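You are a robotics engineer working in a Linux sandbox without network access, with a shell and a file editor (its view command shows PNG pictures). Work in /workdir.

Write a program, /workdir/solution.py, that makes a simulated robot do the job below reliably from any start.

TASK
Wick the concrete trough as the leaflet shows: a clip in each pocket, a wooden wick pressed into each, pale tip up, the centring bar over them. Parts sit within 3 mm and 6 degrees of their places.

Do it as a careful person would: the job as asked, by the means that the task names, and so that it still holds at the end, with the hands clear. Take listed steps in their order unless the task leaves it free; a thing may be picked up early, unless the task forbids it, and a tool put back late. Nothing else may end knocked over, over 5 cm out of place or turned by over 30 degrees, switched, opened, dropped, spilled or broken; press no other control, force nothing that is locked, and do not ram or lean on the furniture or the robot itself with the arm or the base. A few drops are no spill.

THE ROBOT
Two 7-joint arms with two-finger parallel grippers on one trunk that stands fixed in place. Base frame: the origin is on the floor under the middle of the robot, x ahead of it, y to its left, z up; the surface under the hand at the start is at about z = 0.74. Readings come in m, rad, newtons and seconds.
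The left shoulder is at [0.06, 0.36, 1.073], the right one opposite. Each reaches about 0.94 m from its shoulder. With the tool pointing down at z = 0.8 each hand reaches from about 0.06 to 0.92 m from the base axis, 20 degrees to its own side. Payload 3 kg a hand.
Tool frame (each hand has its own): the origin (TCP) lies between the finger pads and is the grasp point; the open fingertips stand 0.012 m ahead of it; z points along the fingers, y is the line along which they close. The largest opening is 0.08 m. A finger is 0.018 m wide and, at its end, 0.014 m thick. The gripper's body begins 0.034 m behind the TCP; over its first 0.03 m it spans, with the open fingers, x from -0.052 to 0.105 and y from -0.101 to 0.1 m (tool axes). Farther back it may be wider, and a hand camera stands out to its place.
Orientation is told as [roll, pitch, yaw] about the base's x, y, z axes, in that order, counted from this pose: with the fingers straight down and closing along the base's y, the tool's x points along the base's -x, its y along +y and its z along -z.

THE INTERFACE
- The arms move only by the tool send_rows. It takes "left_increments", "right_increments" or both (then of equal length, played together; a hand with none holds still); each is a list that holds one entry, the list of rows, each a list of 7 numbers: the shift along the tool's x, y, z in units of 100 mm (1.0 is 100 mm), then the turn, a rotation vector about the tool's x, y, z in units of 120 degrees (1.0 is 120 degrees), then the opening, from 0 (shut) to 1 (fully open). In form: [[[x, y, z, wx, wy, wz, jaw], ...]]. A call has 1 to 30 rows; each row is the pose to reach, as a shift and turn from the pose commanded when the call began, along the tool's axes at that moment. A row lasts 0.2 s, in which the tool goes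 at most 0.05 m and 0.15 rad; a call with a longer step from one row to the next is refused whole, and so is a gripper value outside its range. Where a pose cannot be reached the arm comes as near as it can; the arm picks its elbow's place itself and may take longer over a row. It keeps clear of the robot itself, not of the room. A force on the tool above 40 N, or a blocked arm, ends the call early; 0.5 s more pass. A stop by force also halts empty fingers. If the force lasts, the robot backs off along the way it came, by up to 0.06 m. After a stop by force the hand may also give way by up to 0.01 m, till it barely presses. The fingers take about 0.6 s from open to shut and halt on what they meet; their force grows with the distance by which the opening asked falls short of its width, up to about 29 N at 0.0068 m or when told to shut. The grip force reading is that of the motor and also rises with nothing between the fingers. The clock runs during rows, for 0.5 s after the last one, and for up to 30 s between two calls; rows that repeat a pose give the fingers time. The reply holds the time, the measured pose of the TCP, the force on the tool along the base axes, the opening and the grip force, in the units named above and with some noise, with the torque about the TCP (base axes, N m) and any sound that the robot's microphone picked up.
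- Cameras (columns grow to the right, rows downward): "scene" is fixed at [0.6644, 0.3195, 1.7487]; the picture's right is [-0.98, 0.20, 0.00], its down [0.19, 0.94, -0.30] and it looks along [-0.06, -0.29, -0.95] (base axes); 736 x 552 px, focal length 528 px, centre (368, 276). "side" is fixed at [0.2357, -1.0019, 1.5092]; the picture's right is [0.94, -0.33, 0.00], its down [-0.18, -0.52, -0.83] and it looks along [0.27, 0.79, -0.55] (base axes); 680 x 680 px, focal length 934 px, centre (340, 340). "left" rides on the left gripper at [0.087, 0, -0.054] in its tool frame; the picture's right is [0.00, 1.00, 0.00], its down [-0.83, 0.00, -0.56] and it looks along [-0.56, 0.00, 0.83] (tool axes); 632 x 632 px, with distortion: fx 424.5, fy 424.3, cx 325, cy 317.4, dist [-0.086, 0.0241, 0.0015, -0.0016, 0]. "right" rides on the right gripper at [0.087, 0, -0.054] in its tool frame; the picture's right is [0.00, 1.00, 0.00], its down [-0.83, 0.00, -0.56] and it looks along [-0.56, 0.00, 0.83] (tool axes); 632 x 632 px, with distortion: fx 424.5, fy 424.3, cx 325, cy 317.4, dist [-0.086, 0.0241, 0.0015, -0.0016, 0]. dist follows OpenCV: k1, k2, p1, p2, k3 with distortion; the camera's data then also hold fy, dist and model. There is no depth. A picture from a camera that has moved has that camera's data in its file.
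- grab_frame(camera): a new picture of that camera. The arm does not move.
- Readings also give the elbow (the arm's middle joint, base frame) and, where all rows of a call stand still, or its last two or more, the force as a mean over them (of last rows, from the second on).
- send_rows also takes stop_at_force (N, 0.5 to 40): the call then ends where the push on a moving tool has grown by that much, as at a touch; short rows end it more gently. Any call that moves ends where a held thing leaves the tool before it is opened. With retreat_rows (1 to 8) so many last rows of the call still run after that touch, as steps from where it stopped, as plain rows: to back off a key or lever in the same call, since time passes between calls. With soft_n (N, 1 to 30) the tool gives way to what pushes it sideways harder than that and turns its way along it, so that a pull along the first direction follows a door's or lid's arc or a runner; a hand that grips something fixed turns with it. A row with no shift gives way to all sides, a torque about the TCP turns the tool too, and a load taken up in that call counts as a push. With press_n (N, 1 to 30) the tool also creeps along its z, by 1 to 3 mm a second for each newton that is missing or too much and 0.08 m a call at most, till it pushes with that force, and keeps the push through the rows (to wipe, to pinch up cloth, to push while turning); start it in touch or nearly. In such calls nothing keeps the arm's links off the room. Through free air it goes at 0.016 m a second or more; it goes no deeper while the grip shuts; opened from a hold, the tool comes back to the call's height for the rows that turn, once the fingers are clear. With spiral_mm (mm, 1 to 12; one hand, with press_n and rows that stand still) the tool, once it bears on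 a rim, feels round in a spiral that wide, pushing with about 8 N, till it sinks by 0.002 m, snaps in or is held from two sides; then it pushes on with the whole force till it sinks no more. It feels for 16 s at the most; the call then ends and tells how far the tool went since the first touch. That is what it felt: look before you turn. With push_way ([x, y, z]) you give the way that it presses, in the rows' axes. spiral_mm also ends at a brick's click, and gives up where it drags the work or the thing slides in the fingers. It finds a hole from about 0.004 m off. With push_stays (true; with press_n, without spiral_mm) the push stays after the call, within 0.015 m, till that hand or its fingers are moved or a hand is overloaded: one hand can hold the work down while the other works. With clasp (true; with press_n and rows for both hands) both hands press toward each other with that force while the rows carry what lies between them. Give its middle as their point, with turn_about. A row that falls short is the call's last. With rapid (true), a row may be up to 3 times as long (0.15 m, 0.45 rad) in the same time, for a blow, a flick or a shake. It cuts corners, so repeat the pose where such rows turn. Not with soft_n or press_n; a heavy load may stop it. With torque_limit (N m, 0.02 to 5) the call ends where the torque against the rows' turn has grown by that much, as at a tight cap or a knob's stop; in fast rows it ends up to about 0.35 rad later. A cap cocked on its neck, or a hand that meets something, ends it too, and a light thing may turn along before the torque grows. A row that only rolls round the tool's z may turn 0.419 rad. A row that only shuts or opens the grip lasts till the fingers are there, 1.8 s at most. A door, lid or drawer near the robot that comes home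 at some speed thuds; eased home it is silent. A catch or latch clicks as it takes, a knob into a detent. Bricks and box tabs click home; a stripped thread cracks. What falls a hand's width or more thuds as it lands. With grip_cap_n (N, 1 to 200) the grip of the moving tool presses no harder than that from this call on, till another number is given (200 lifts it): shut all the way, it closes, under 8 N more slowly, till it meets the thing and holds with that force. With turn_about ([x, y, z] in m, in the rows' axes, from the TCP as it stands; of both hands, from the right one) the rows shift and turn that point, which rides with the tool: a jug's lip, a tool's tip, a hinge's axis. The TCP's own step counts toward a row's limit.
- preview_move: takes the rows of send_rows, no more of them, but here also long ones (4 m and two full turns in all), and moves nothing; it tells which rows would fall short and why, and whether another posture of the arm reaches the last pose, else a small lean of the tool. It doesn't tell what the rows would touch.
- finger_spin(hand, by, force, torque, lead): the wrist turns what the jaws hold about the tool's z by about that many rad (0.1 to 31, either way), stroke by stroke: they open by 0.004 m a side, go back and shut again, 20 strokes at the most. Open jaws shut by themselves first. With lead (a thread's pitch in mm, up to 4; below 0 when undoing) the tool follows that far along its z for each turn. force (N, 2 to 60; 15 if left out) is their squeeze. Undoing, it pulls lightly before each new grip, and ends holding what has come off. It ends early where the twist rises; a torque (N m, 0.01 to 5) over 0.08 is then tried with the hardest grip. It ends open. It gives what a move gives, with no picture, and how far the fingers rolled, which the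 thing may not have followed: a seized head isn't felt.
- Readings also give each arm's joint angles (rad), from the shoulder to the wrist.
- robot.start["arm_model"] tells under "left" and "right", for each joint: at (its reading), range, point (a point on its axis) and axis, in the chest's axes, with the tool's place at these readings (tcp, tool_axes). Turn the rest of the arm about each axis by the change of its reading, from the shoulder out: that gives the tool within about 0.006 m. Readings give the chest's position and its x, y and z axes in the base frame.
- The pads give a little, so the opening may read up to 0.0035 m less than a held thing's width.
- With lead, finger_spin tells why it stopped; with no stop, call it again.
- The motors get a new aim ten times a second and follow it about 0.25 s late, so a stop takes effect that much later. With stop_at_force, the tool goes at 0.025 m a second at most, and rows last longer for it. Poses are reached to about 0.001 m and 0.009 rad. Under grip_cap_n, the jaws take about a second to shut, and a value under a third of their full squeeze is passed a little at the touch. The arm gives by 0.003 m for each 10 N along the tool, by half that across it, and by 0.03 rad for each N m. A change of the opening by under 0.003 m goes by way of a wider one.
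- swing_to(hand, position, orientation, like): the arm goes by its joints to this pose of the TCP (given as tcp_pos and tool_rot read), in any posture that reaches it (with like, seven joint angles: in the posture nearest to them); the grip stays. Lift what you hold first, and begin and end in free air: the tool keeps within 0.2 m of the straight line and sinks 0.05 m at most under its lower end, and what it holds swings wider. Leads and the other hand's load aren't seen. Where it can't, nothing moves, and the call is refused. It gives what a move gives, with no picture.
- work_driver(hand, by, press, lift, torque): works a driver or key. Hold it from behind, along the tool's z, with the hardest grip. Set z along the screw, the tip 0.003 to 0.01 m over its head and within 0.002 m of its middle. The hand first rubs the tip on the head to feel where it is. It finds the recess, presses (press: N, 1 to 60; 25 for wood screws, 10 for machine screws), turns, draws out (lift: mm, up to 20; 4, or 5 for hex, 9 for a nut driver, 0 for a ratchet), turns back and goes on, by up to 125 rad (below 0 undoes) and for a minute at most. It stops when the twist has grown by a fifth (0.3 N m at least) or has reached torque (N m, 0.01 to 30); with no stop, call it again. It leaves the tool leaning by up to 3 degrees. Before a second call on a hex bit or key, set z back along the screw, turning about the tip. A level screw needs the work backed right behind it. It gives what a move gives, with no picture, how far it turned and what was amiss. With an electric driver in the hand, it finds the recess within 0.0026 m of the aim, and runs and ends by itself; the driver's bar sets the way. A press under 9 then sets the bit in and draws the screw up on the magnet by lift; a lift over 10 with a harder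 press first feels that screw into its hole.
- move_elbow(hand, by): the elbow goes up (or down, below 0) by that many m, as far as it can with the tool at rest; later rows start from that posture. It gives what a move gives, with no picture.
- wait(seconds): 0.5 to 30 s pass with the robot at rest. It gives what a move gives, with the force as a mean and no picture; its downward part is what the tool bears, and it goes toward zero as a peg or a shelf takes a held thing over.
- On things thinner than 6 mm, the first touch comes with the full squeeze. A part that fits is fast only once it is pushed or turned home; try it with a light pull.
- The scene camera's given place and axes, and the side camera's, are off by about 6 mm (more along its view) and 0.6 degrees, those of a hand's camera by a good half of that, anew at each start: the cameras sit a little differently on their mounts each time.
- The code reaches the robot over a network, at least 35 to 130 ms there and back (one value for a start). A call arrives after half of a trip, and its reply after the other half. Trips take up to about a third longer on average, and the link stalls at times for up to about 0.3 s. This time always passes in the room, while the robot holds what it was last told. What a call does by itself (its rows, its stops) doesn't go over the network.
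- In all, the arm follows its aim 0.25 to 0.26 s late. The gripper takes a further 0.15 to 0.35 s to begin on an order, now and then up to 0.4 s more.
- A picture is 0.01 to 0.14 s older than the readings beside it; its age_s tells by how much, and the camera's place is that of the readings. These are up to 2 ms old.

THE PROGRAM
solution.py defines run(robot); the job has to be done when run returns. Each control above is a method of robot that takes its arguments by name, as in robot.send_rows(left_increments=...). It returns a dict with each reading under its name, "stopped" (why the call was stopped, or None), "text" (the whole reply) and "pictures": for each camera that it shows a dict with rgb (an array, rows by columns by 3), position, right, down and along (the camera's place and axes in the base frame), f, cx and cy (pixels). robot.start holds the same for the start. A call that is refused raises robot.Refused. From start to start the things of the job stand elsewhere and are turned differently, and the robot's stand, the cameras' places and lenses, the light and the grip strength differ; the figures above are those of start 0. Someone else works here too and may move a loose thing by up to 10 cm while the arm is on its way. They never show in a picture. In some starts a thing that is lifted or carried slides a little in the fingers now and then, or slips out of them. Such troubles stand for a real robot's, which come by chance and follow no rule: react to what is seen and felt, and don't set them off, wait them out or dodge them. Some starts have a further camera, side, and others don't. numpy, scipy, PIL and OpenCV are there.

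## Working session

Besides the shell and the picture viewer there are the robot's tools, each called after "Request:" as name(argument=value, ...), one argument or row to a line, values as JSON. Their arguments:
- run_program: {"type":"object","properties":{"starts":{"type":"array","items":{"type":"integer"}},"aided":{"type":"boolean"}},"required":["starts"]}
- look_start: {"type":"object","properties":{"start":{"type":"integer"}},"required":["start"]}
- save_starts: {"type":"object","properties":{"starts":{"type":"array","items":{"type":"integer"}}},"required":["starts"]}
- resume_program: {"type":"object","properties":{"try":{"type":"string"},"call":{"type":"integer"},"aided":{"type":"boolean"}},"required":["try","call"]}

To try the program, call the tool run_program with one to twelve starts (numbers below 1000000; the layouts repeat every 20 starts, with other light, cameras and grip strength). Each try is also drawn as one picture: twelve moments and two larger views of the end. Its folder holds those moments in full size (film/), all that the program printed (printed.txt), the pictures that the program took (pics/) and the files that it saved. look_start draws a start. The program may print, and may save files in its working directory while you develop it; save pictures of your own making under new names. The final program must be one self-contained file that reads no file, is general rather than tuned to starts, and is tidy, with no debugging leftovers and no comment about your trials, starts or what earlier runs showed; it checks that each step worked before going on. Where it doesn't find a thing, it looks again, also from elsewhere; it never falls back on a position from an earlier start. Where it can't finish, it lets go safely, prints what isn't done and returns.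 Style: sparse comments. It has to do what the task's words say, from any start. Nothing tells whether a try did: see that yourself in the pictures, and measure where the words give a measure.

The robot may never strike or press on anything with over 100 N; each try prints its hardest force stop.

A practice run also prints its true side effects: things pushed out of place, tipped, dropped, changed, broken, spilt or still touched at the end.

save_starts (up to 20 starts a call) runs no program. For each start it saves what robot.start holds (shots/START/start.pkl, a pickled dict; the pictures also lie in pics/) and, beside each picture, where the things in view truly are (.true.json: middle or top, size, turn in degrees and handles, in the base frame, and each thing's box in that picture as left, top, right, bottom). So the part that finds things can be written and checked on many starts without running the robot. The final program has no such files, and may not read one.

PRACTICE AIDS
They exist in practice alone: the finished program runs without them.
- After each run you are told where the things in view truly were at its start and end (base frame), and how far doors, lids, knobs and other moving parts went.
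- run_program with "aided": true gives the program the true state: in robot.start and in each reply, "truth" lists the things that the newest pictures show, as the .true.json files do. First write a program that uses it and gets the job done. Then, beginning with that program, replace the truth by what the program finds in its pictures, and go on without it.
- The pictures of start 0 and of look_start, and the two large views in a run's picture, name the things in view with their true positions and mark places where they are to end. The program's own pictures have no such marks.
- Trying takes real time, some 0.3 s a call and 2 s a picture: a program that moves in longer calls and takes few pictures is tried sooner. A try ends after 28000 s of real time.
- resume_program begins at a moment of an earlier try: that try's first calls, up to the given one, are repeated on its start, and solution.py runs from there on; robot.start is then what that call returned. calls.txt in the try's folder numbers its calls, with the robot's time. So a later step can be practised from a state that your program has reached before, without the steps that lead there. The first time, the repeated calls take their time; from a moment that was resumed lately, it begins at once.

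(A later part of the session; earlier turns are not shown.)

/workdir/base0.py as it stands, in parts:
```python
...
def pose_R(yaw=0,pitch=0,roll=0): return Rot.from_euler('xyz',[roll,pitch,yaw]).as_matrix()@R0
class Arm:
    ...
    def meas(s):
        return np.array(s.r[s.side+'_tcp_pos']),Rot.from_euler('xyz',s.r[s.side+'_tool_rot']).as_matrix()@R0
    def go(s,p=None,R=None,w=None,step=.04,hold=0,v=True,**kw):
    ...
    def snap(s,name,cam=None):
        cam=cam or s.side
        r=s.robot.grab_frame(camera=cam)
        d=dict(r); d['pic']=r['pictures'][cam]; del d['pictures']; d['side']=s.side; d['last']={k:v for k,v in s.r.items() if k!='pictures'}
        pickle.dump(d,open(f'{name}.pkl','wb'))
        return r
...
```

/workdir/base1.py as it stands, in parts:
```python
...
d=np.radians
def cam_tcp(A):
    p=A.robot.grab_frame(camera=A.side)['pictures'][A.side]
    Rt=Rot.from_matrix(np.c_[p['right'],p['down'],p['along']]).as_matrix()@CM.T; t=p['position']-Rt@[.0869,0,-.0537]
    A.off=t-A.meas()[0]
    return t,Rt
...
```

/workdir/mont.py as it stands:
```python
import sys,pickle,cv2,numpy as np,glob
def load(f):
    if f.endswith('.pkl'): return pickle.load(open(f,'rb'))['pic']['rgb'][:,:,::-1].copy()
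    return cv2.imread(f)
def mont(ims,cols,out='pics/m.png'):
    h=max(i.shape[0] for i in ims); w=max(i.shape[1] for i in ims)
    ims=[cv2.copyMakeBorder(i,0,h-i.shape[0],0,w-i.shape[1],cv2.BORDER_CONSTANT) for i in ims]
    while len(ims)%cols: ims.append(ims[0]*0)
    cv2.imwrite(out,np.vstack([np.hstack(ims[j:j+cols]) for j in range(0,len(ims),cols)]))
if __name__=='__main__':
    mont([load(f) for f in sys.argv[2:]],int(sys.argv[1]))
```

Request:
run_program(
  starts=[0],
  aided=true,
)

```text
start 0: the program ran to its end; ended at 203 s after 189 calls; force stops 1, the hardest at 44 N; side effects: none; picture: runs/004_start0/film.png
truly, at the start (base frame, m): concrete trough middle [0.652, 0.044, 0.763], turned 83.0 degrees; wick clip middle [0.687, 0.4, 0.751], turned 28.0 degrees; wick clip middle [0.67, 0.263, 0.751], turned 58.0 degrees; wick clip middle [0.755, 0.143, 0.751], turned 106.0 degrees; centring bar middle [0.487, -0.25, 0.748], turned -131.0 degrees; wooden wick middle [0.698, -0.217, 0.781], turned -87.0 degrees; wooden wick middle [0.7, -0.267, 0.781], turned -87.0 degrees; wooden wick middle [0.703, -0.317, 0.781], turned -87.0 degrees; wick block middle [0.702, -0.267, 0.753], turned -87.0 degrees; leaflet middle [0.953, -0.069, 0.873], turned -95.0 degrees
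truly, at the end (base frame, m): concrete trough middle [0.652, 0.044, 0.763], turned 83.0 degrees; wick clip middle [0.656, 0.053, 0.764], turned 172.0 degrees; wick clip middle [0.637, 0.031, 0.76], turned -30.0 degrees; wick clip middle [0.659, 0.106, 0.758], turned 83.0 degrees; centring bar middle [0.487, -0.25, 0.748], turned -131.0 degrees; wooden wick middle [0.659, 0.106, 0.786], turned -97.0 degrees; wooden wick middle [0.659, 0.055, 0.776], turned -119.0 degrees; wooden wick middle [0.668, -0.018, 0.772], turned -97.0 degrees; wick block middle [0.699, -0.267, 0.753], turned -87.0 degrees
1 29.4  ['heard: snap', 'stops so far: 1, the hardest at 44 N']
 in 124.1 [  0.6   0.  -16.9] F [-0.3, -1.8, 3.6] w 0.0011 29.0  ['stops so far: 1, the hardest at 44 N']
 in 125.8 [  0.7   0.2 -16.9] F [-0.1, -3.3, 5.0] w 0.0011 29.1  ['stops so far: 1, the hardest at 44 N']
 in 127.6 [  1.3   0.2 -17. ] F [-1.3, -3.8, 10.0] w 0.0011 29.0  ['stops so far: 1, the hardest at 44 N']
open 130.2 [  1.1   0.1 -16.7] F [0.1, 0.6, -0.5] w 0.0204 0.1  ['stops so far: 1, the hardest at 44 N']
wick cam err [-0.61 -0.17  0.26] [-2.8  0.1  0.1]
grip 141.8 [-0.4 -0.2  0.5] F [0.8, 0.8, 0.2] w 0.0013 29.2  ['stops so far: 1, the hardest at 44 N']
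mouth cam err [-0.51  1.35  4.7 ] [ 5.1 -5.9 -3.4]
 in 153.4 [-0.6  1.8  3.3] F [-6.9, 0.5, 17.6] w 0.0013 28.9  ['stops so far: 1, the hardest at 44 N']
open 156.5 [-1.3  1.9  5.4] F [-0.3, 1.0, 0.4] w 0.0204 0.1  ['stops so far: 1, the hardest at 44 N']
wick cam err [ 0.05 -0.76  0.13] [-3.2  1.7  0.4]
grip 166.6 [ 0.  -0.8  0.2] F [0.9, -0.7, -1.1] w 0.0011 28.8  ['stops so far: 1, the hardest at 44 N']
mouth cam err [0.52 0.2  0.87] [3.2 0.4 5.1]
 in 178.2 [ 0.4  0.2 -2.5] F [-0.5, -0.4, -0.9] w 0.0011 29.2  ['stops so far: 1, the hardest at 44 N']
 in 180.2 [ 0.8  0.6 -4.2] F [-0.4, 0.0, -0.3] w 0.0011 29.5  ['stops so far: 1, the hardest at 44 N']
 in 182.1 [ 0.9  0.7 -7.2] F [0.4, 0.5, -0.2] w 0.0011 28.7  ['stops so far: 1, the hardest at 44 N']
 in 184.1 [  0.3   0.5 -11.4] F [0.3, 0.7, 0.4] w 0.0011 28.8  ['stops so far: 1, the hardest at 44 N']
 in 186.1 [  0.3   0.7 -13.6] F [-0.1, -0.8, -0.5] w 0.0011 29.1  ['stops so far: 1, the hardest at 44 N']
 in 188.0 [  0.4   0.8 -15.6] F [0.6, -0.1, 0.1] w 0.0011 28.6  ['stops so far: 1, the hardest at 44 N']
 in 190.0 [  1.8   0.7 -19.9] F [0.1, 0.2, 0.1] w 0.0011 29.2  ['stops so far: 1, the hardest at 44 N']
 in 191.9 [  1.3   1.  -21. ] F [-0.9, -0.3, 3.8] w 0.0011 29.6  ['stops so far: 1, the hardest at 44 N']
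 in 193.9 [  1.6   0.9 -21.1] F [-1.0, 0.4, 7.0] w 0.0011 29.0  ['stops so far: 1, the hardest at 44 N']
 in 195.8 [  1.9   1.3 -21.2] F [-1.3, -1.5, 13.6] w 0.0011 28.9  ['stops so far: 1, the hardest at 44 N']
 in 197.8 [  2.    1.7 -21.2] F [-1.2, -1.7, 16.4] w 0.0011 28.9  ['stops so far: 1, the hardest at 44 N']
open 200.2 [  1.9   1.6 -21. ] F [-0.2, -0.2, -0.6] w 0.02 0.1  ['stops so far: 1, the hardest at 44 N']
[{'name': 'centring bar', 'centre': [0.487, -0.25, 0.748], 'size': [0.242, 0.028, 0.017], 'yaw': -131.0, 'tilt': 0, 'foot_top_z': [0.74, 0.757]}]
```

```bash
cd /workdir; head -c 6500 $(ls -d runs/* | tail -1)/printed.txt
```

```text
{'stopped': None, 'text': 'left hand would fall short: row 2 (row 2: the arm is stretched; short by 0.302 m and 0.0 rad; no clear posture reaches the last pose from here)', 'left hand would fall short': 'row 2 (row 2: the arm is stretched; short by 0.302 m and 0.0 rad; no clear posture reaches the last pose from here)', 'truth': [{'name': 'concrete trough', 'centre': [0.652, 0.044, 0.763], 'size': [0.22, 0.092, 0.046], 'yaw': 83.0, 'tilt': 0, 'foot_top_z': [0.74, 0.786]}, {'name': 'wick clip', 'centre': [0.687, 0.4, 0.751], 'size': [0.026, 0.018, 0.022], 'yaw': 28.0, 'tilt': 0, 'foot_top_z': [0.74, 0.762]}, {'name': 'wick clip', 'centre': [0.67, 0.263, 0.751], 'size': [0.026, 0.018, 0.022], 'yaw': 58.0, 'tilt': 0, 'foot_top_z': [0.74, 0.762]}, {'name': 'wick clip', 'centre': [0.755, 0.143, 0.751], 'size': [0.026, 0.018, 0.022], 'yaw': 106.0, 'tilt': 0, 'foot_top_z': [0.74, 0.762]}, {'name': 'centring bar', 'centre': [0.487, -0.25, 0.748], 'size': [0.242, 0.028, 0.017], 'yaw': -131.0, 'tilt': 0, 'foot_top_z': [0.74, 0.757]}, {'name': 'wooden wick', 'centre': [0.698, -0.217, 0.781], 'size': [0.019, 0.002, 0.066], 'yaw': -87.0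, 'tilt': 2, 'foot_top_z': [0.748, 0.814]}, {'name': 'wooden wick', 'centre': [0.7, -0.267, 0.781], 'size': [0.019, 0.002, 0.066], 'yaw': -87.0, 'tilt': 2, 'foot_top_z': [0.748, 0.814]}, {'name': 'wooden wick', 'centre': [0.703, -0.317, 0.781], 'size': [0.019, 0.002, 0.066], 'yaw': -87.0, 'tilt': 2, 'foot_top_z': [0.748, 0.814]}, {'name': 'wick block', 'centre': [0.702, -0.267, 0.753], 'size': [0.16, 0.06, 0.026], 'yaw': -87.0, 'tilt': 0, 'foot_top_z': [0.74, 0.766]}, {'name': 'leaflet', 'centre': [0.953, -0.069, 0.873], 'size': [0.42, 0.193, 0.265], 'yaw': -95.0, 'tilt': 0, 'foot_top_z': [0.74, 1.005]}], 'pictures': {}}
{'stopped': None, 'text': 'left hand would fall short: row 2 (row 2: joint 2, 7 at its end (1 is at the shoulder); short by 0.001 m and 0.332 rad; another posture of the arm reaches the last pose)', 'left hand would fall short': 'row 2 (row 2: joint 2, 7 at its end (1 is at the shoulder); short by 0.001 m and 0.332 rad; another posture of the arm reaches the last pose)', 'truth': [{'name': 'concrete trough', 'centre': [0.652, 0.044, 0.763], 'size': [0.22, 0.092, 0.046], 'yaw': 83.0, 'tilt': 0, 'foot_top_z': [0.74, 0.786]}, {'name': 'wick clip', 'centre': [0.687, 0.4, 0.751], 'size': [0.026, 0.018, 0.022], 'yaw': 28.0, 'tilt': 0, 'foot_top_z': [0.74, 0.762]}, {'name': 'wick clip', 'centre': [0.67, 0.263, 0.751], 'size': [0.026, 0.018, 0.022], 'yaw': 58.0, 'tilt': 0, 'foot_top_z': [0.74, 0.762]}, {'name': 'wick clip', 'centre': [0.755, 0.143, 0.751], 'size': [0.026, 0.018, 0.022], 'yaw': 106.0, 'tilt': 0, 'foot_top_z': [0.74, 0.762]}, {'name': 'centring bar', 'centre': [0.487, -0.25, 0.748], 'size': [0.242, 0.028, 0.017], 'yaw': -131.0, 'tilt': 0, 'foot_top_z': [0.74, 0.757]}, {'name': 'wooden wick', 'centre': [0.698, -0.217, 0.781], 'size': [0.019, 0.002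, 0.066], 'yaw': -87.0, 'tilt': 2, 'foot_top_z': [0.748, 0.814]}, {'name': 'wooden wick', 'centre': [0.7, -0.267, 0.781], 'size': [0.019, 0.002, 0.066], 'yaw': -87.0, 'tilt': 2, 'foot_top_z': [0.748, 0.814]}, {'name': 'wooden wick', 'centre': [0.703, -0.317, 0.781], 'size': [0.019, 0.002, 0.066], 'yaw': -87.0, 'tilt': 2, 'foot_top_z': [0.748, 0.814]}, {'name': 'wick block', 'centre': [0.702, -0.267, 0.753], 'size': [0.16, 0.06, 0.026], 'yaw': -87.0, 'tilt': 0, 'foot_top_z': [0.74, 0.766]}, {'name': 'leaflet', 'centre': [0.953, -0.069, 0.873], 'size': [0.42, 0.193, 0.265], 'yaw': -95.0, 'tilt': 0, 'foot_top_z': [0.74, 1.005]}], 'pictures': {}}
{'stopped': None, 'text': 'every row is in reach', 'every row is in reach': '', 'truth': [{'name': 'concrete trough', 'centre': [0.652, 0.044, 0.763], 'size': [0.22, 0.092, 0.046], 'yaw': 83.0, 'tilt': 0, 'foot_top_z': [0.74, 0.786]}, {'name': 'wick clip', 'centre': [0.687, 0.4, 0.751], 'size': [0.026, 0.018, 0.022], 'yaw': 28.0, 'tilt': 0, 'foot_top_z': [0.74, 0.762]}, {'name': 'wick clip', 'centre': [0.67, 0.263, 0.751], 'size': [0.026, 0.018, 0.022], 'yaw': 58.0, 'tilt': 0, 'foot_top_z': [0.74, 0.762]}, {'name': 'wick clip', 'centre': [0.755, 0.143, 0.751], 'size': [0.026, 0.018, 0.022], 'yaw': 106.0, 'tilt': 0, 'foot_top_z': [0.74, 0.762]}, {'name': 'centring bar', 'centre': [0.487, -0.25, 0.748], 'size': [0.242, 0.028, 0.017], 'yaw': -131.0, 'tilt': 0, 'foot_top_z': [0.74, 0.757]}, {'name': 'wooden wick', 'centre': [0.698, -0.217, 0.781], 'size': [0.019, 0.002, 0.066], 'yaw': -87.0, 'tilt': 2, 'foot_top_z': [0.748, 0.814]}, {'name': 'wooden wick', 'centre': [0.7, -0.267, 0.781], 'size': [0.019, 0.002, 0.066], 'yaw': -87.0, 'tilt': 2, 'foot_top_z': [0.748, 0.814]}, {'name': 'wooden wick', 'centre': [0.703, -0.317, 0.781], 'size':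 [0.019, 0.002, 0.066], 'yaw': -87.0, 'tilt': 2, 'foot_top_z': [0.748, 0.814]}, {'name': 'wick block', 'centre': [0.702, -0.267, 0.753], 'size': [0.16, 0.06, 0.026], 'yaw': -87.0, 'tilt': 0, 'foot_top_z': [0.74, 0.766]}, {'name': 'leaflet', 'centre': [0.953, -0.069, 0.873], 'size': [0.42, 0.193, 0.265], 'yaw': -95.0, 'tilt': 0, 'foot_top_z': [0.74, 1.005]}], 'pictures': {}}
clip cam err [ 0.22 -0.35  0.63] [ 1.7 -0.2 -1.1]
grip 10.8 [ 0.2 -0.  -0.5] F [0.3, 0.2, -0.9] w 0.0061 28.8  
pocket cam err [-0.4  -0.44  2.06] [-3.4  5.9 -2.3]
 in 23.8 [-0.2 -0.3 -0.2] F [-0.4, -0.5, 0.1] w 0.0002 21.2  
 in 25.6 [-0.5 -1.5 -2.8] F [-0.4, 0.3, -0.5] w 0.0002 21.4  
 in 27.4 [-0.3 -0.6 -4.8] F [0.1, -0.5, -0.6] w 0.0002 20.8  
 in 29.1 [-0.4 -1.5 -5.8] F [0.0, -0.3, -0.3] w 0.0002 21.5  
open 30.9 [-0.5 -1.7 -6.2] F [0.2, 0.0, 1.4] w 0.0201 0.0  
clip cam err [-0.06 -0.51  0.28] [2.7 3.  0.6]
grip 42.2 [-0.2 -0.4  0.2] F [-0.7, 0.2, 0.1] w 0.006 28.5  
pocket cam err [ 7.39  0.27 15.1 ] [-10.4 -10.4   3.6]
 in 54.6 [ 7.2 -0.3 14.9] F [8.8, 4.3, 27.6] w 0.006 28.8  ['stops so far: 1, the hardest at 44 N']
open 57.4 [ 7.4 -0.6 15.7] F [0.3, -0.1, 0.9] w 0.0198 0.1  ['stops so far: 1, the hardest at 44 N']
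clip cam err [-1.25 -0.11 -0.81] [-2.  -1.1  5.2]
grip 66.1 [-1.2 -0.1  0.4] F [-0.6, -0.7, 1.9] w 0.006 28.9  ['stops so far: 1, the hardest at 44 N']
pocket cam err [-0.43  0.16  1.48] [ 1.3 -1.2  1. ]
 in 75.5 [-0.3  1.3 -0. ] F [0.0, 0.1, 0.1] w 0.006 29.1  ['stops so far: 1, the hardest at 44 N']
 in 77.2 [-0.   1.1 -2.5] F [0.6, -0.6, -0.3] w 0.006 29.4  ['stops so far: 1, the hardest at 44 N']
 in 79.0 [-0.3  1.3 -3.5] F [3.7, -0.7, 1.5] w 0.006 28.8  ['stops so far: 1, the hardest at 44 N']
 in 80.8 [-0.2  1.1 -5.3] F [2.1, -0.9, 
```

```bash
cd /workdir; R=runs/004_start0; tail -n +19 $R/printed.txt | head -22 | sed "s/'stops so far[^']*'//"; sed -n 12,34p $R/calls.txt | cut -c1-200; python3 -c "
from mont import *
R='$R'
mont([load(f'{R}/{n}.pkl')[232:,165:485] for n in 'c0a c0b c0c c1b c1c c2b c2c c2d w0a w0b w0c w0d w0e w1b w1e w2b w2d w2e'.split()],6)"
```

```text
pocket cam err [-0.43  0.16  1.48] [ 1.3 -1.2  1. ]
 in 75.5 [-0.3  1.3 -0. ] F [0.0, 0.1, 0.1] w 0.006 29.1  []
 in 77.2 [-0.   1.1 -2.5] F [0.6, -0.6, -0.3] w 0.006 29.4  []
 in 79.0 [-0.3  1.3 -3.5] F [3.7, -0.7, 1.5] w 0.006 28.8  []
 in 80.8 [-0.2  1.1 -5.3] F [2.1, -0.9, 2.2] w 0.0059 29.0  []
open 82.6 [-1.1  1.4 -6.4] F [0.8, 0.4, 0.7] w 0.0199 0.1  []
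wick cam err [ 0.3  -0.12  0.76] [-1.3 -4.5 -1.5]
grip 96.6 [ 0.2 -0.1  0.8] F [0.0, -0.1, 0.0] w 0.0011 29.1  []
mouth cam err [0.21 1.02 1.42] [ 2.2  6.3 -5.5]
 in 108.3 [ 1.   0.7 -1. ] F [0.0, 0.4, 0.8] w 0.0011 29.0  []
 in 110.0 [ 0.9  0.2 -2.7] F [0.0, -0.7, 0.2] w 0.0011 28.6  []
 in 111.8 [ 1.   0.2 -4.7] F [-0.5, -0.2, 0.1] w 0.0011 29.0  []
 in 113.5 [ 0.9  0.5 -7. ] F [0.6, 0.4, -0.2] w 0.0011 28.9  []
 in 115.3 [ 0.9  0.5 -9.1] F [-0.7, 0.5, -0.4] w 0.0011 29.1  []
 in 117.0 [  0.9   0.3 -11.1] F [0.7, -1.0, -0.6] w 0.0011 28.8  []
 in 118.8 [  0.9   0.4 -13.1] F [0.5, 0.5, -0.9] w 0.0011 28.7  []
 in 120.5 [  1.1   0.3 -14.4] F [-0.1, -0.2, -0.4] w 0.0011 28.8  []
 in 122.3 [  0.2   0.  -16.7] F [1.5, -1.9, -0.1] w 0.0011 29.4  ['heard: snap', ]
 in 124.1 [  0.6   0.  -16.9] F [-0.3, -1.8, 3.6] w 0.0011 29.0  []
 in 125.8 [  0.7   0.2 -16.9] F [-0.1, -3.3, 5.0] w 0.0011 29.1  []
 in 127.6 [  1.3   0.2 -17. ] F [-1.3, -3.8, 10.0] w 0.0011 29.0  []
open 130.2 [  1.1   0.1 -16.7] F [0.1, 0.6, -0.5] w 0.0204 0.1  []
12 8.9 s send_rows
13 9.0 s grab_frame
14 9.0 s grab_frame
15 10.8 s send_rows
16 11.9 s send_rows
17 11.9 s grab_frame
18 16.7 s send_rows
19 18.1 s send_rows
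20 18.1 s grab_frame
21 19.1 s send_rows
22 20.1 s send_rows
23 21.0 s send_rows
24 22.0 s send_rows
25 22.0 s grab_frame
26 22.1 s grab_frame
27 23.8 s send_rows
28 25.6 s send_rows
29 27.4 s send_rows
30 29.1 s send_rows
31 29.1 s grab_frame
32 30.9 s send_rows
33 31.9 s send_rows
34 31.9 s grab_frame
```

View /workdir/pics/m.png

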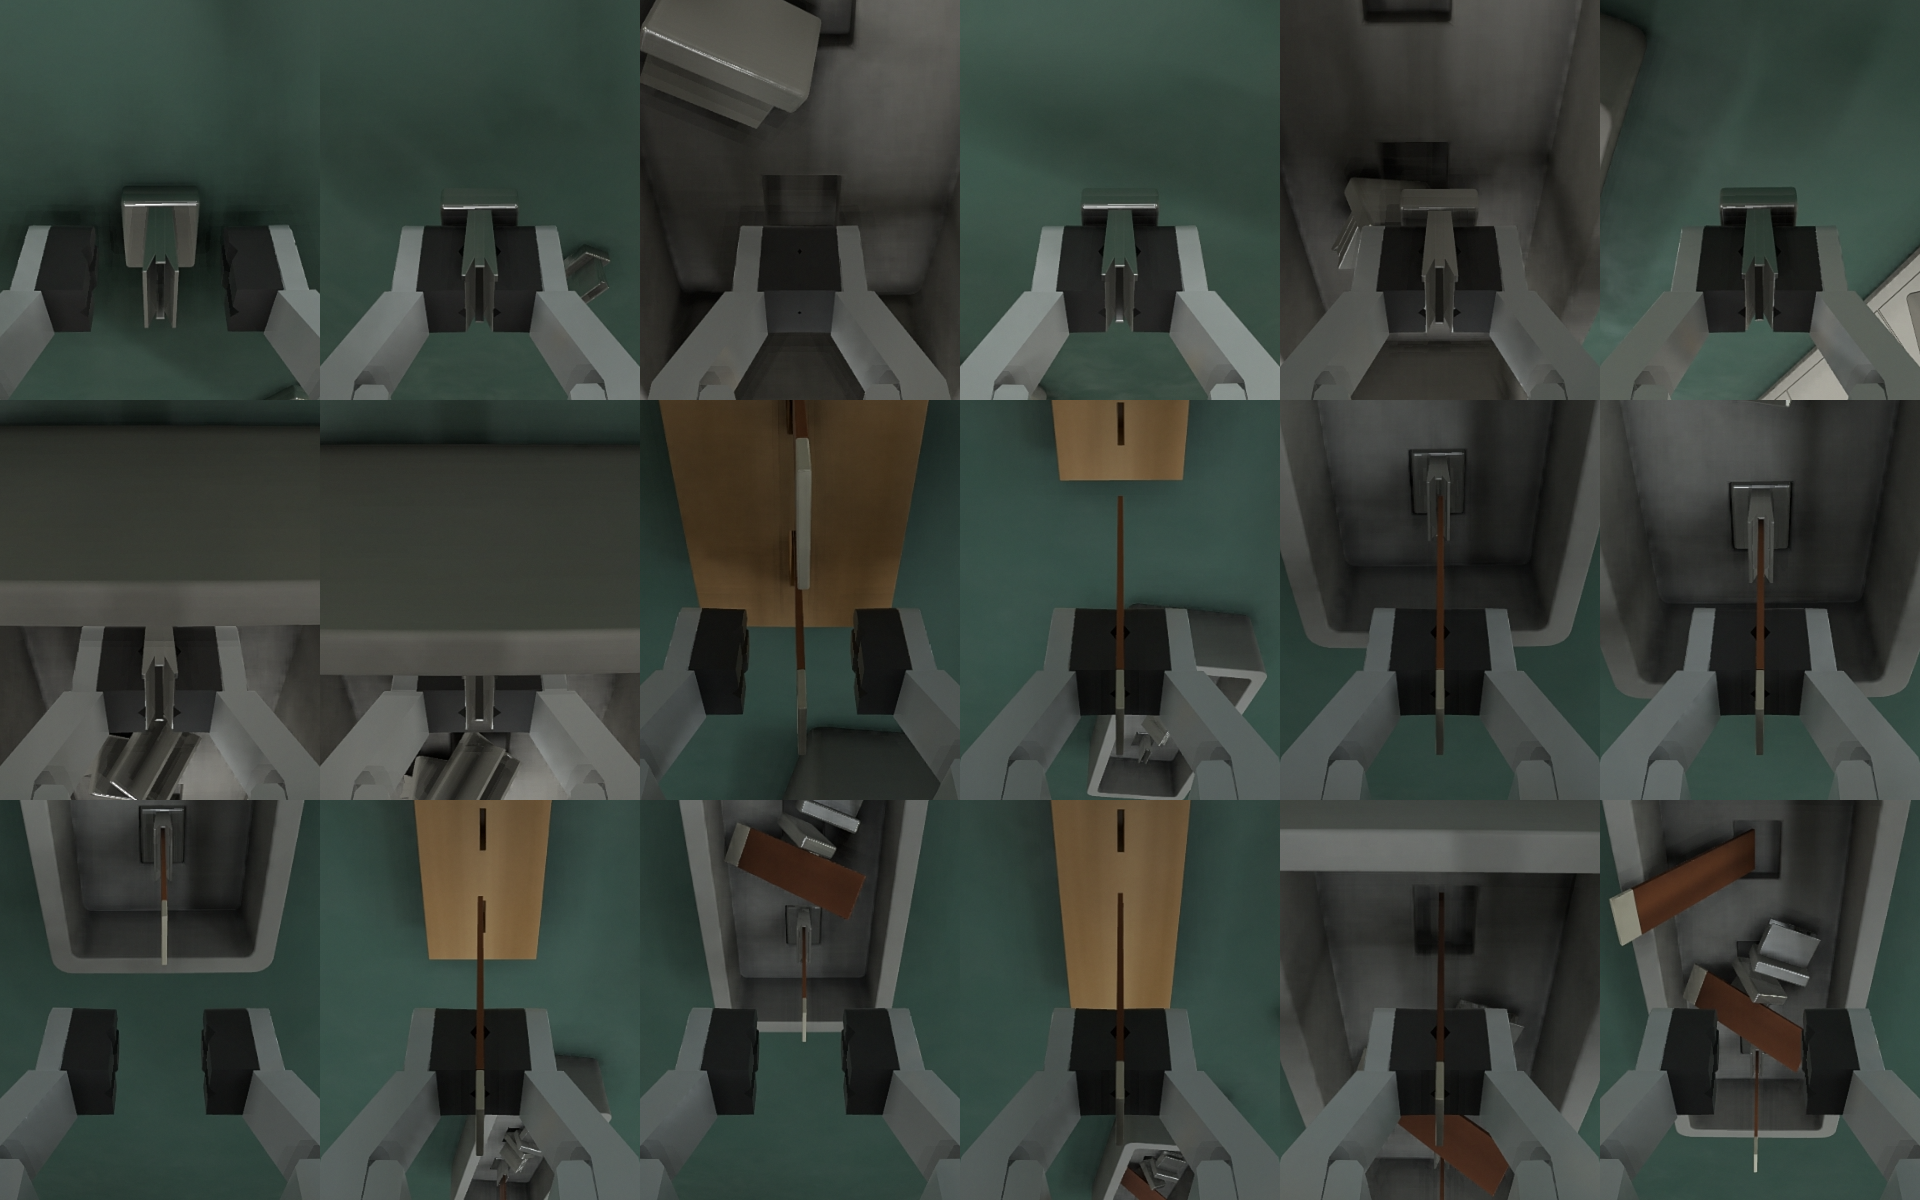

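```bash
cd /workdir; cat > t3.py <<'E'
from mont import *
import json
ims=[];ch=[]
for i in range(20):
    s=pickle.load(open(f'shots/{i}/start.pkl','rb'))
    for c in ('left','scene','right'):
        rgb=s['pictures'][c]['rgb']; L=np.log(cv2.GaussianBlur(rgb.astype(np.float32),(0,0),.8)+4)
        a=L[...,1]-L[...,0]; b=L[...,0]-L[...,2]; g=(L[...,1]-.5*(L[...,0]+L[...,2]))>.13
        a0,b0=np.median(a[g]),np.median(b[g])
        viz=np.dstack([np.clip((a0-a)*600,0,255),np.clip((a0-a)*250,0,255),np.clip((b-b0)*170,0,255)]).astype(np.uint8)
        if i in(1,7,11,19): ch.append(cv2.resize(viz,(470,400),interpolation=cv2.INTER_AREA))
        if c=='left':
          print(i,round(a0,2),round(b0,2),np.median(rgb[g],0),np.percentile(a[g]-a0,[2,98]).round(2),end=' | ')
          for t in json.load(open(f'shots/{i}/pics/000_{c}.true.json'))['things']:
            if t['name']=='wick clip':
                x,y=(t['box'][0]+t['box'][2])//2,(t['box'][1]+t['box'][3])//2
                if 26<x<606 and 26<y<606: ims.append(cv2.resize(np.hstack([cv2.convertScaleAbs(rgb[y-26:y+26,x-26:x+26,::-1],alpha=1.4),viz[y-26:y+26,x-26:x+26]]),None,fx=2,fy=2,interpolation=cv2.INTER_CUBIC))
mont(ims[:36],9,'pics/a.png'); mont(ch[0::3]+ch[1::3]+ch[2::3],4,'pics/b.png')
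E
python3 t3.py
```

```text
0 0.27 -0.15 [59. 79. 70.] [-0.06  0.04] | 1 0.21 -0.04 [78. 97. 81.] [-0.05  0.03] | 2 0.2 -0.02 [74. 90. 75.] [-0.06  0.04] | 3 0.26 -0.12 [70. 92. 79.] [-0.11  0.04] | 4 0.26 -0.12 [ 79. 103.  89.] [-0.06  0.03] | 5 0.28 -0.15 [66. 90. 77.] [-0.07  0.03] | Traceback (most recent call last):
  File "/workdir/t3.py", line 16, in <module>
    x,y=(t['box'][0]+t['box'][2])//2,(t['box'][1]+t['box'][3])//2
         ~^^^^^^^
KeyError: 'box'
```

View /workdir/pics/a.png

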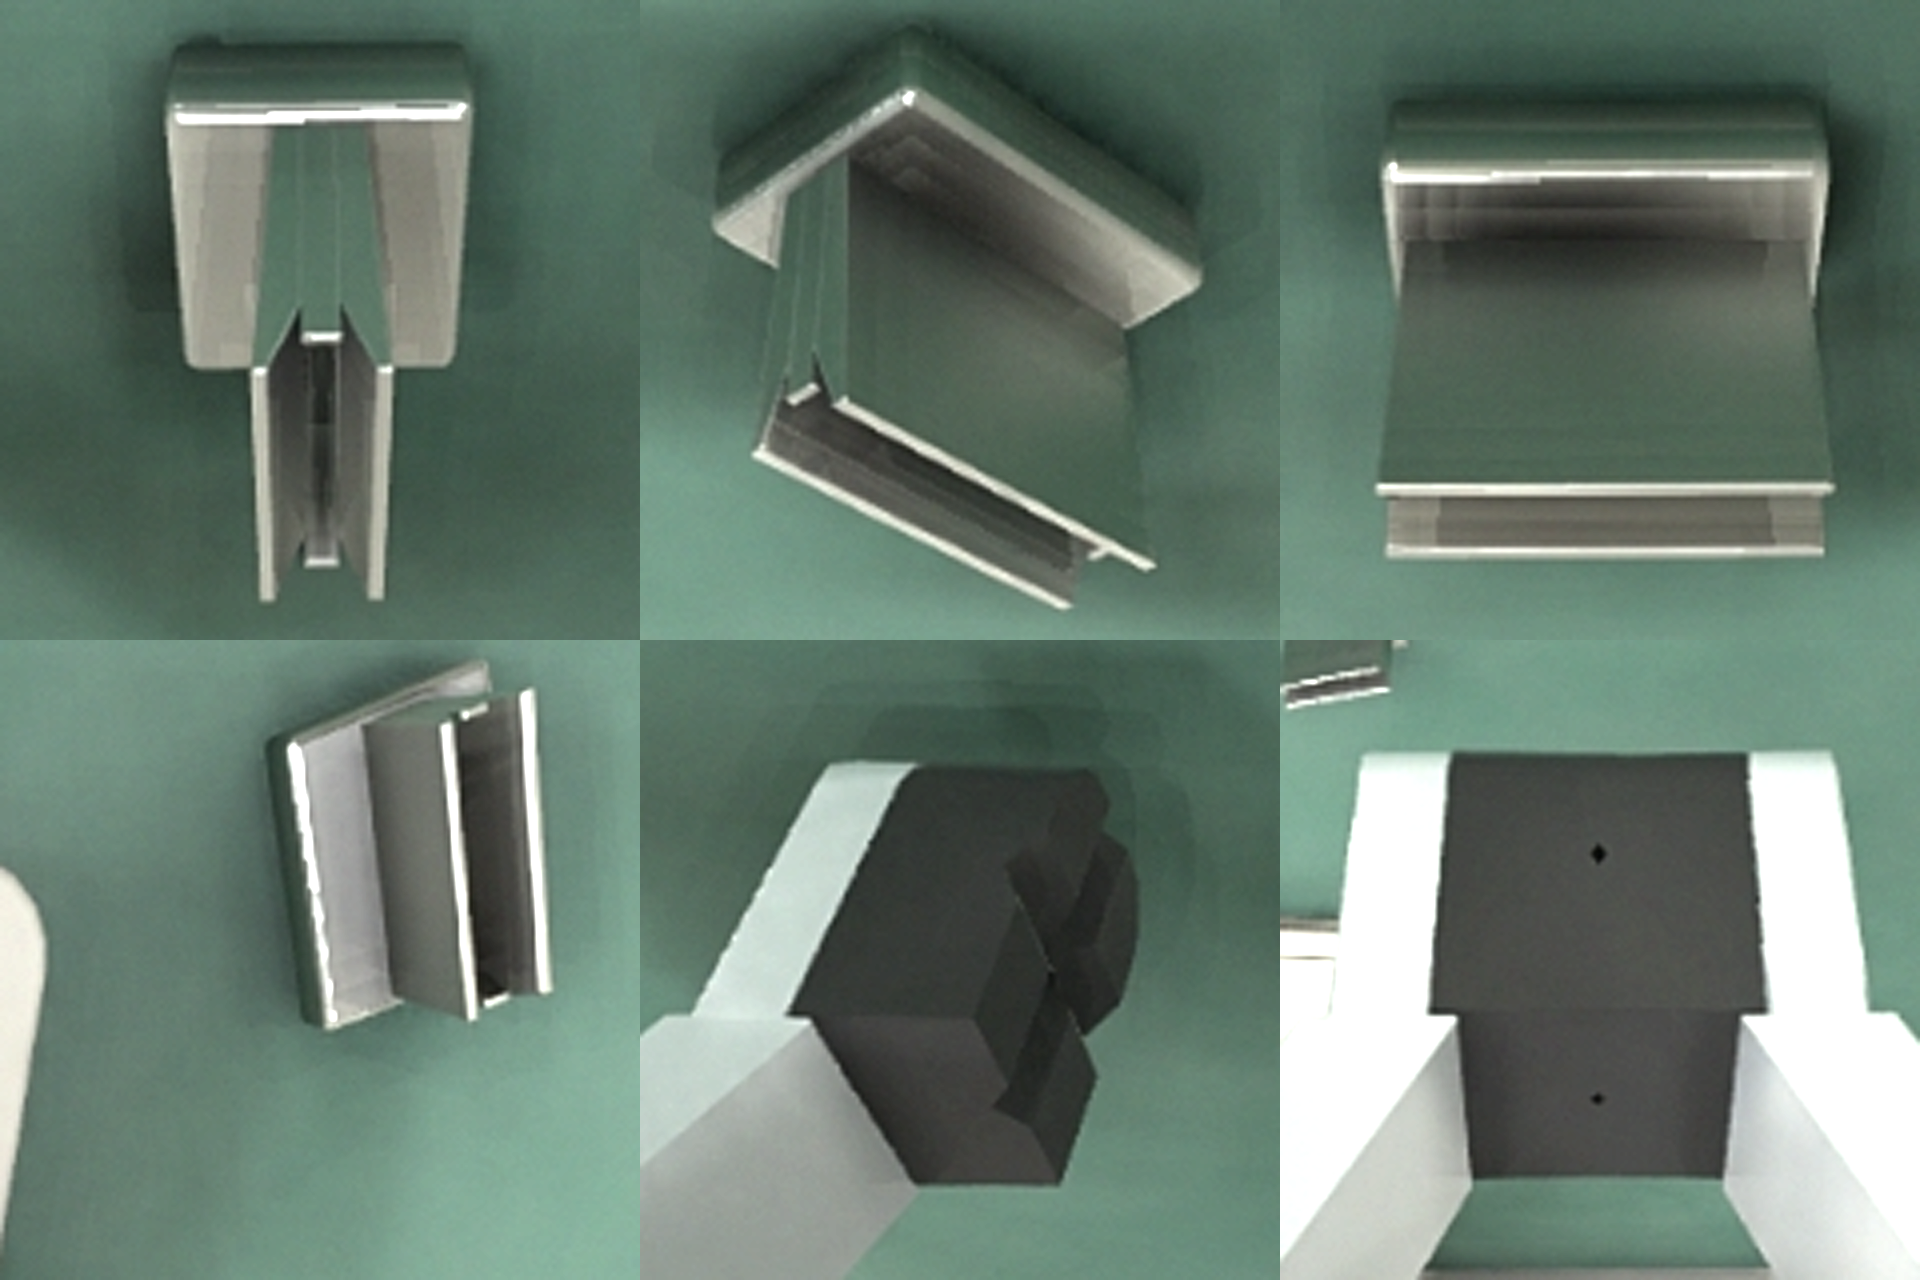

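View /workdir/pics/b.png

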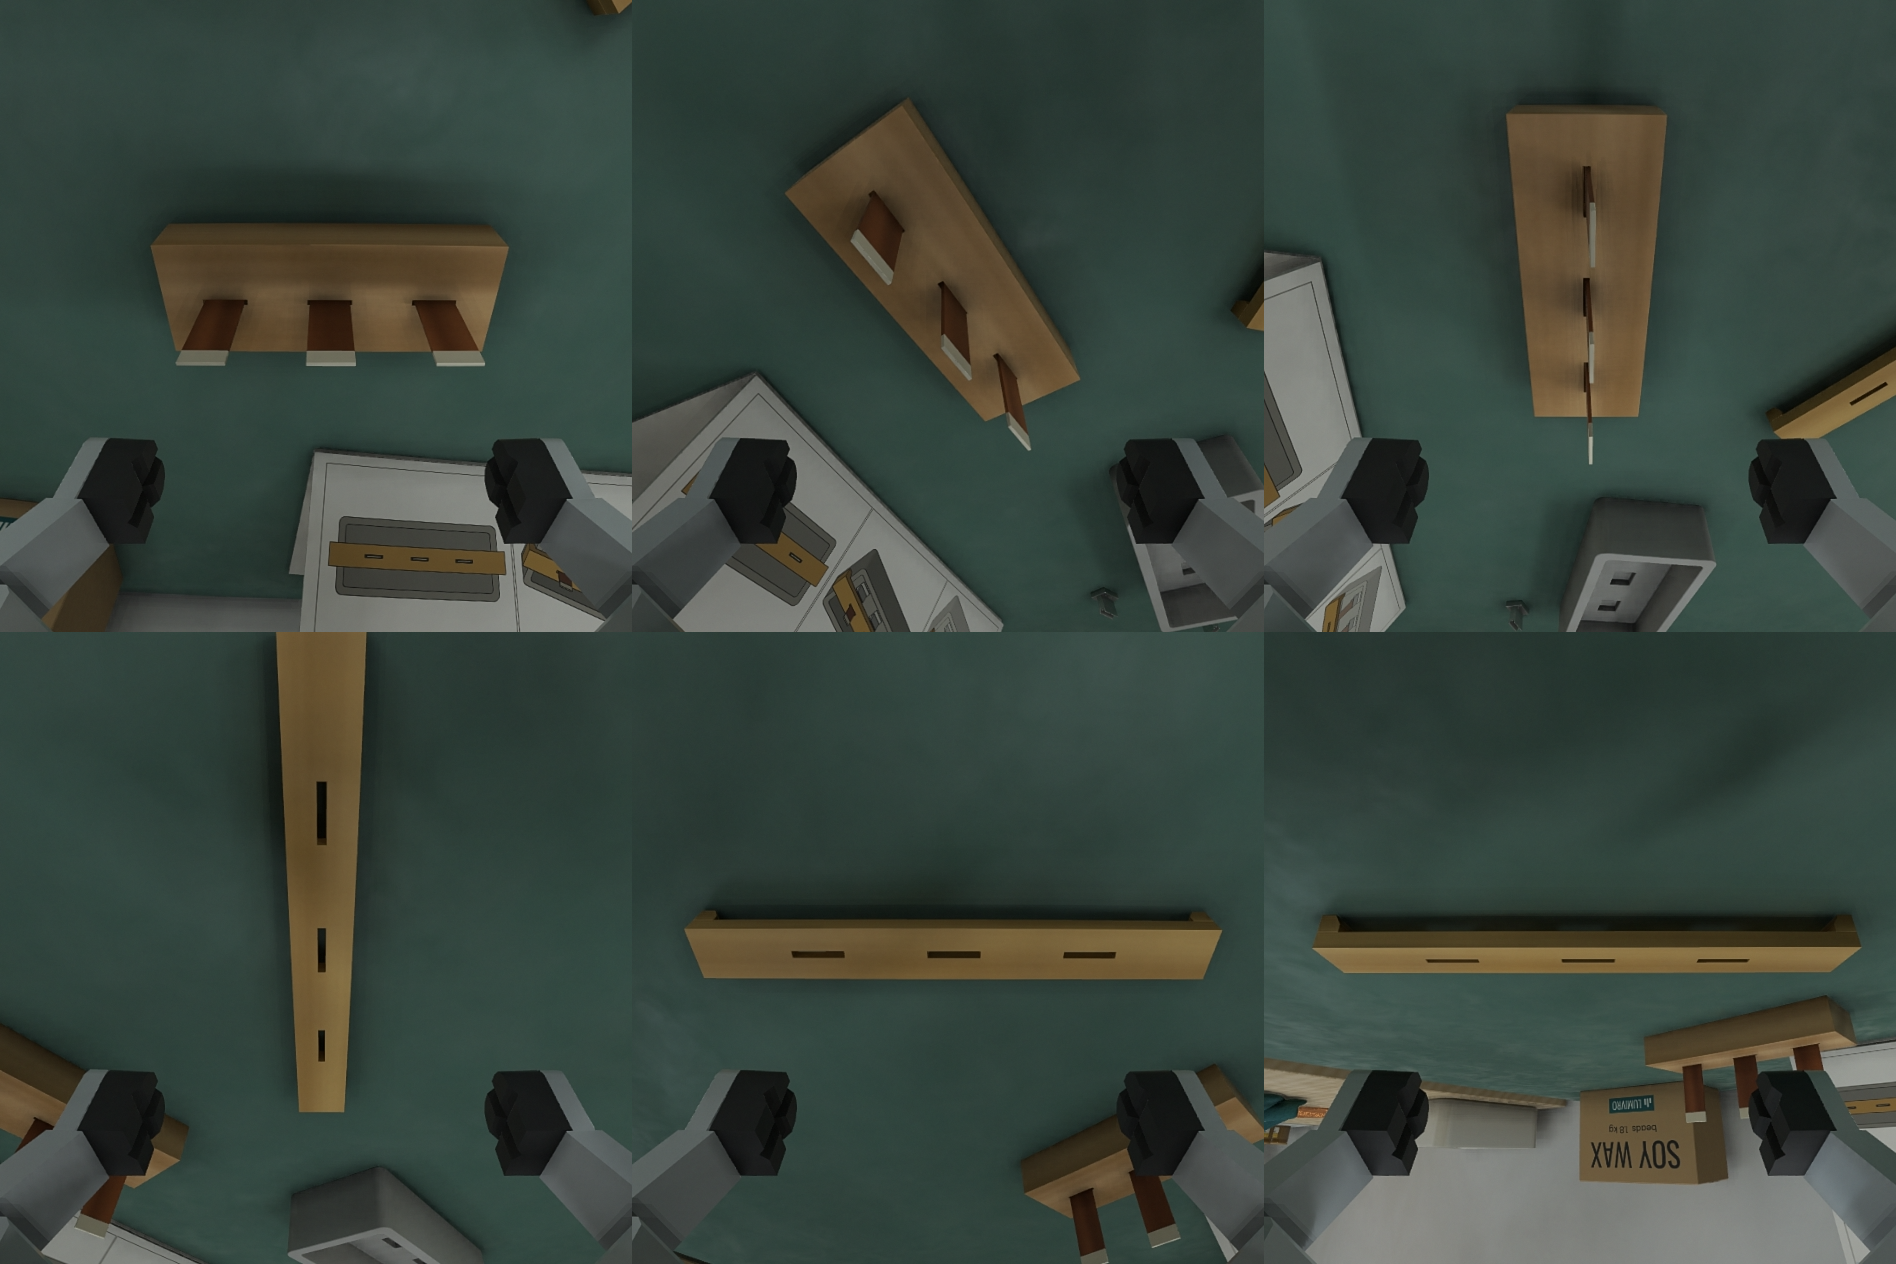

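```bash
cd /workdir; rm pics/a.png pics/b.png; sed -i "s/if t\['name'\]=='wick clip':/if t['name']=='wick clip' and 'box' in t:/; s/mont(ims\[:36\],9,'pics\/a.png'); mont(ch\[0::3\]+ch\[1::3\]+ch\[2::3\],4,'pics\/b.png')/mont(ims[:36],9,'pics\/a.png'); mont(ch[0::3]+ch[1::3],4,'pics\/b.png'); cv2.imwrite('pics\/m.png',np.vstack([load('pics\/a.png'),load('pics\/b.png')[:,:1872]]))/" t3.py; rm pics/m.png; python3 t3.py
```

```text
0 0.27 -0.15 [59. 79. 70.] [-0.06  0.04] | 1 0.21 -0.04 [78. 97. 81.] [-0.05  0.03] | 2 0.2 -0.02 [74. 90. 75.] [-0.06  0.04] | 3 0.26 -0.12 [70. 92. 79.] [-0.11  0.04] | 4 0.26 -0.12 [ 79. 103.  89.] [-0.06  0.03] | 5 0.28 -0.15 [66. 90. 77.] [-0.07  0.03] | 6 0.24 -0.12 [76. 98. 86.] [-0.05  0.04] | 7 0.27 -0.17 [74. 99. 88.] [-0.08  0.03] | 8 0.25 -0.07 [77. 99. 82.] [-0.06  0.03] | 9 0.2 -0.03 [ 87. 106.  89.] [-0.06  0.04] | 10 0.28 -0.19 [73. 98. 88.] [-0.08  0.04] | 11 0.21 -0.09 [68. 86. 75.] [-0.05  0.04] | 12 0.25 -0.14 [68. 89. 78.] [-0.07  0.03] | 13 0.3 -0.23 [54. 75. 69.] [-0.05  0.04] | 14 0.24 -0.08 [69. 89. 75.] [-0.08  0.04] | 15 0.2 -0.05 [79. 97. 83.] [-0.05  0.03] | 16 0.22 -0.06 [61. 77. 64.] [-0.47  0.04] | 17 0.27 -0.17 [71. 94. 84.] [-0.12  0.04] | 18 0.23 -0.03 [ 87. 111.  89.] [-0.46  0.04] | 19 0.27 -0.18 [67. 89. 81.] [-0.05  0.03] | 
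```

View /workdir/pics/m.png

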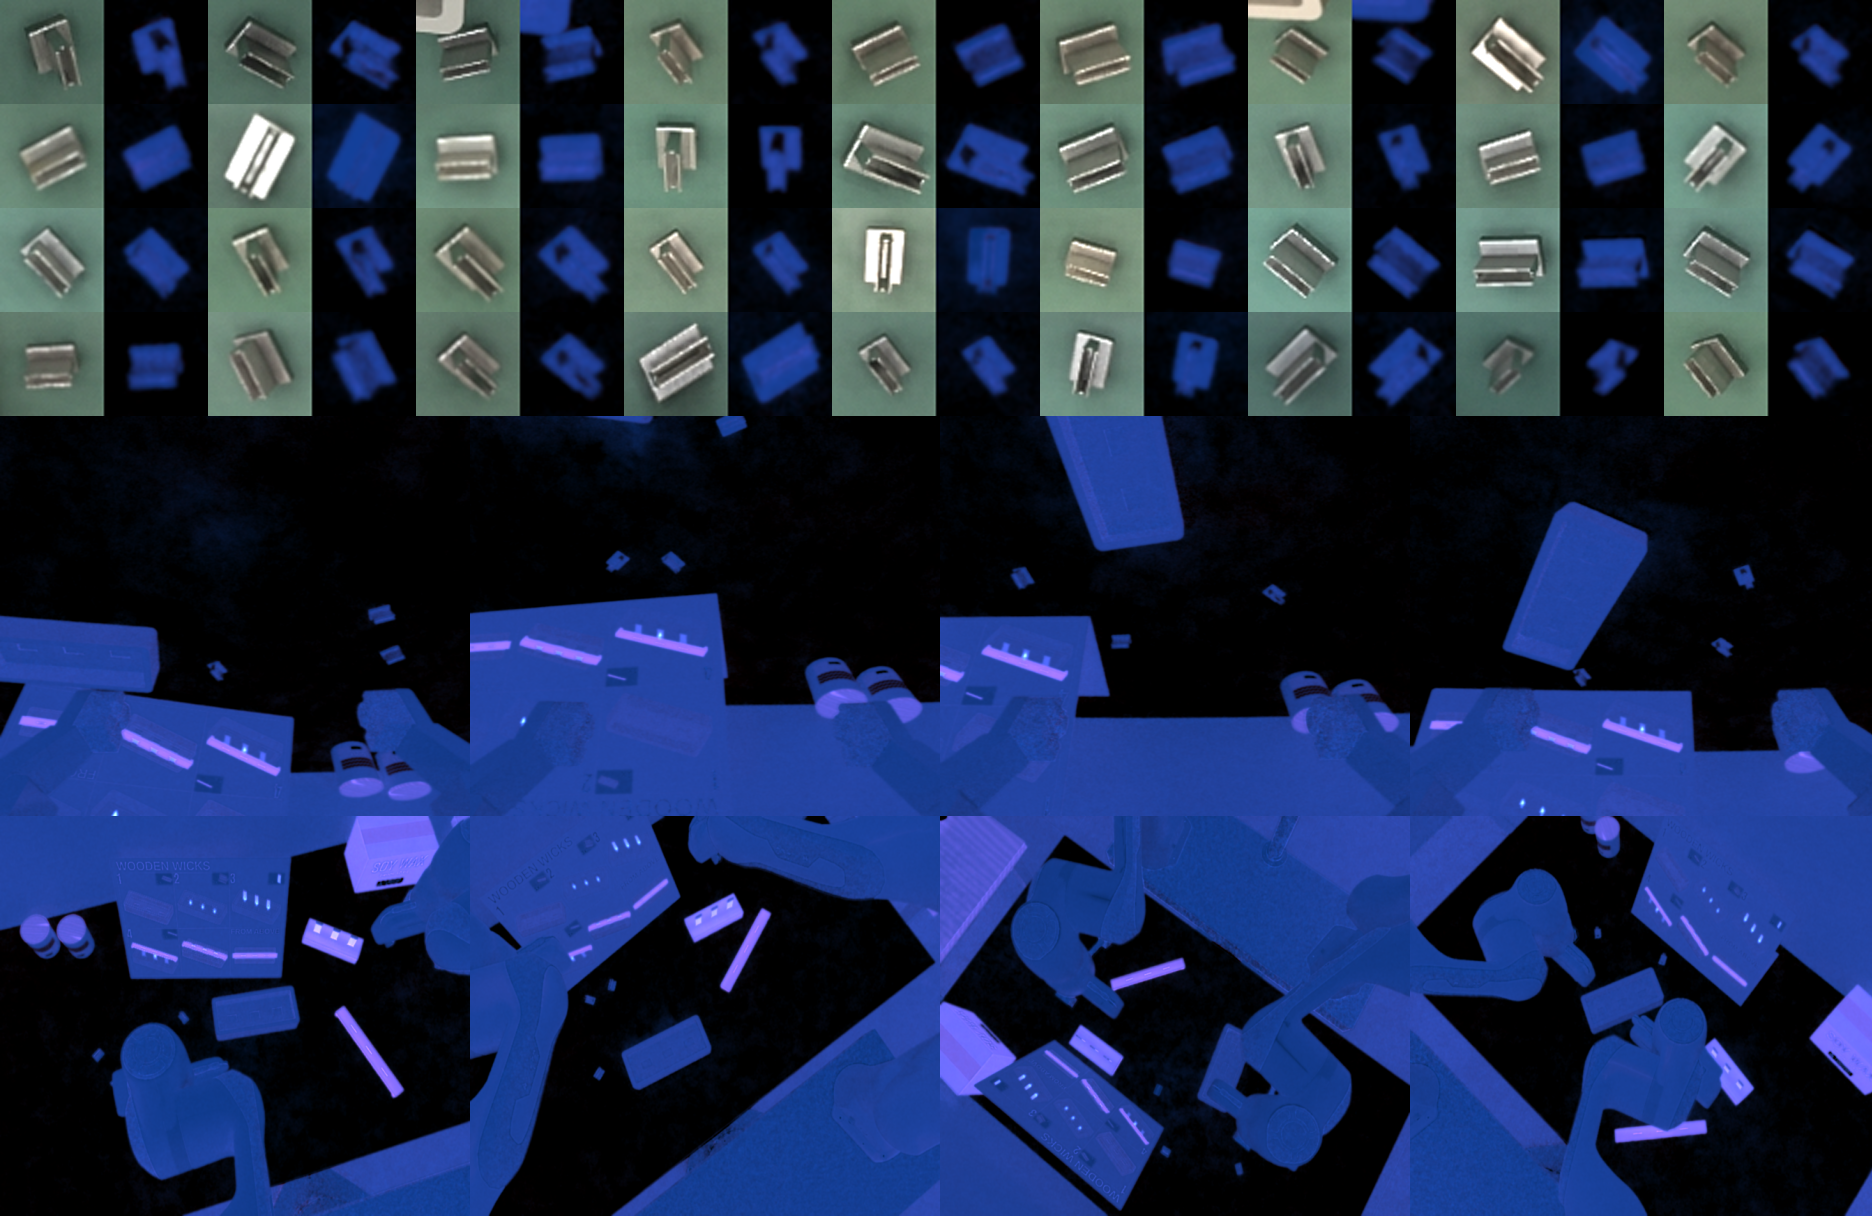

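```bash
cd /workdir; cat base0.py base1.py - > solution.py <<'E'
def run(robot):
    L,Rr=Arm(robot,'left'),Arm(robot,'right'); cam_tcp(L); cam_tcp(Rr)
    L.go([.6,.12,.84],pose_R(d(-60)),v=False,hold=3); p0=L.p.copy(); log=[]
    def rec(tag):
        t,R=cam_tcp(L); log.append((tag,L.p-p0,t-p0,L.meas()[0]-p0,L.r['left_joint angles']))
    def rows(offs):
        L.r=robot.send_rows(left_increments=[[[*map(float,L.R.T@np.array(o)*10),0,0,0,1] for o in offs]]); L.p=L.p+offs[-1]
    for a in (0,1):
        e=np.eye(3)[a]
        for s in [1]*8+[-1]*8: rows([e*s*.0003]*2); rec(f'small{a}')
    for i in range(12):
        o=np.array([.0002,.0002,0]); rows([o+[.004,.004,.004]]*2+[o]*2); rec('back')
    for i in range(12):
        o=np.array([-.0002,-.0002,0]); rows([o+np.array([1,1,0])*k for k in (.002,-.0015,.001,-.0005,0,0)]); rec('dither')
    for i in range(10):
        rows([np.array([0,0,-.001])]*2); rec('down')
    pickle.dump(log,open('log.pkl','wb'))
    L.go([.5,.1,1.0],pose_R(),v=False,w=.02)
    Rr.go([.5,-.25,1.1],pose_R(d(90),d(-40)),v=False,hold=3); Rr.snap('h0'); L.snap('h0l')
    L.go([.5,.1,1.0],pose_R(d(-90)),v=False,hold=3); Rr.snap('h1'); L.snap('h1l')
E
```

```text
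(no output)
```

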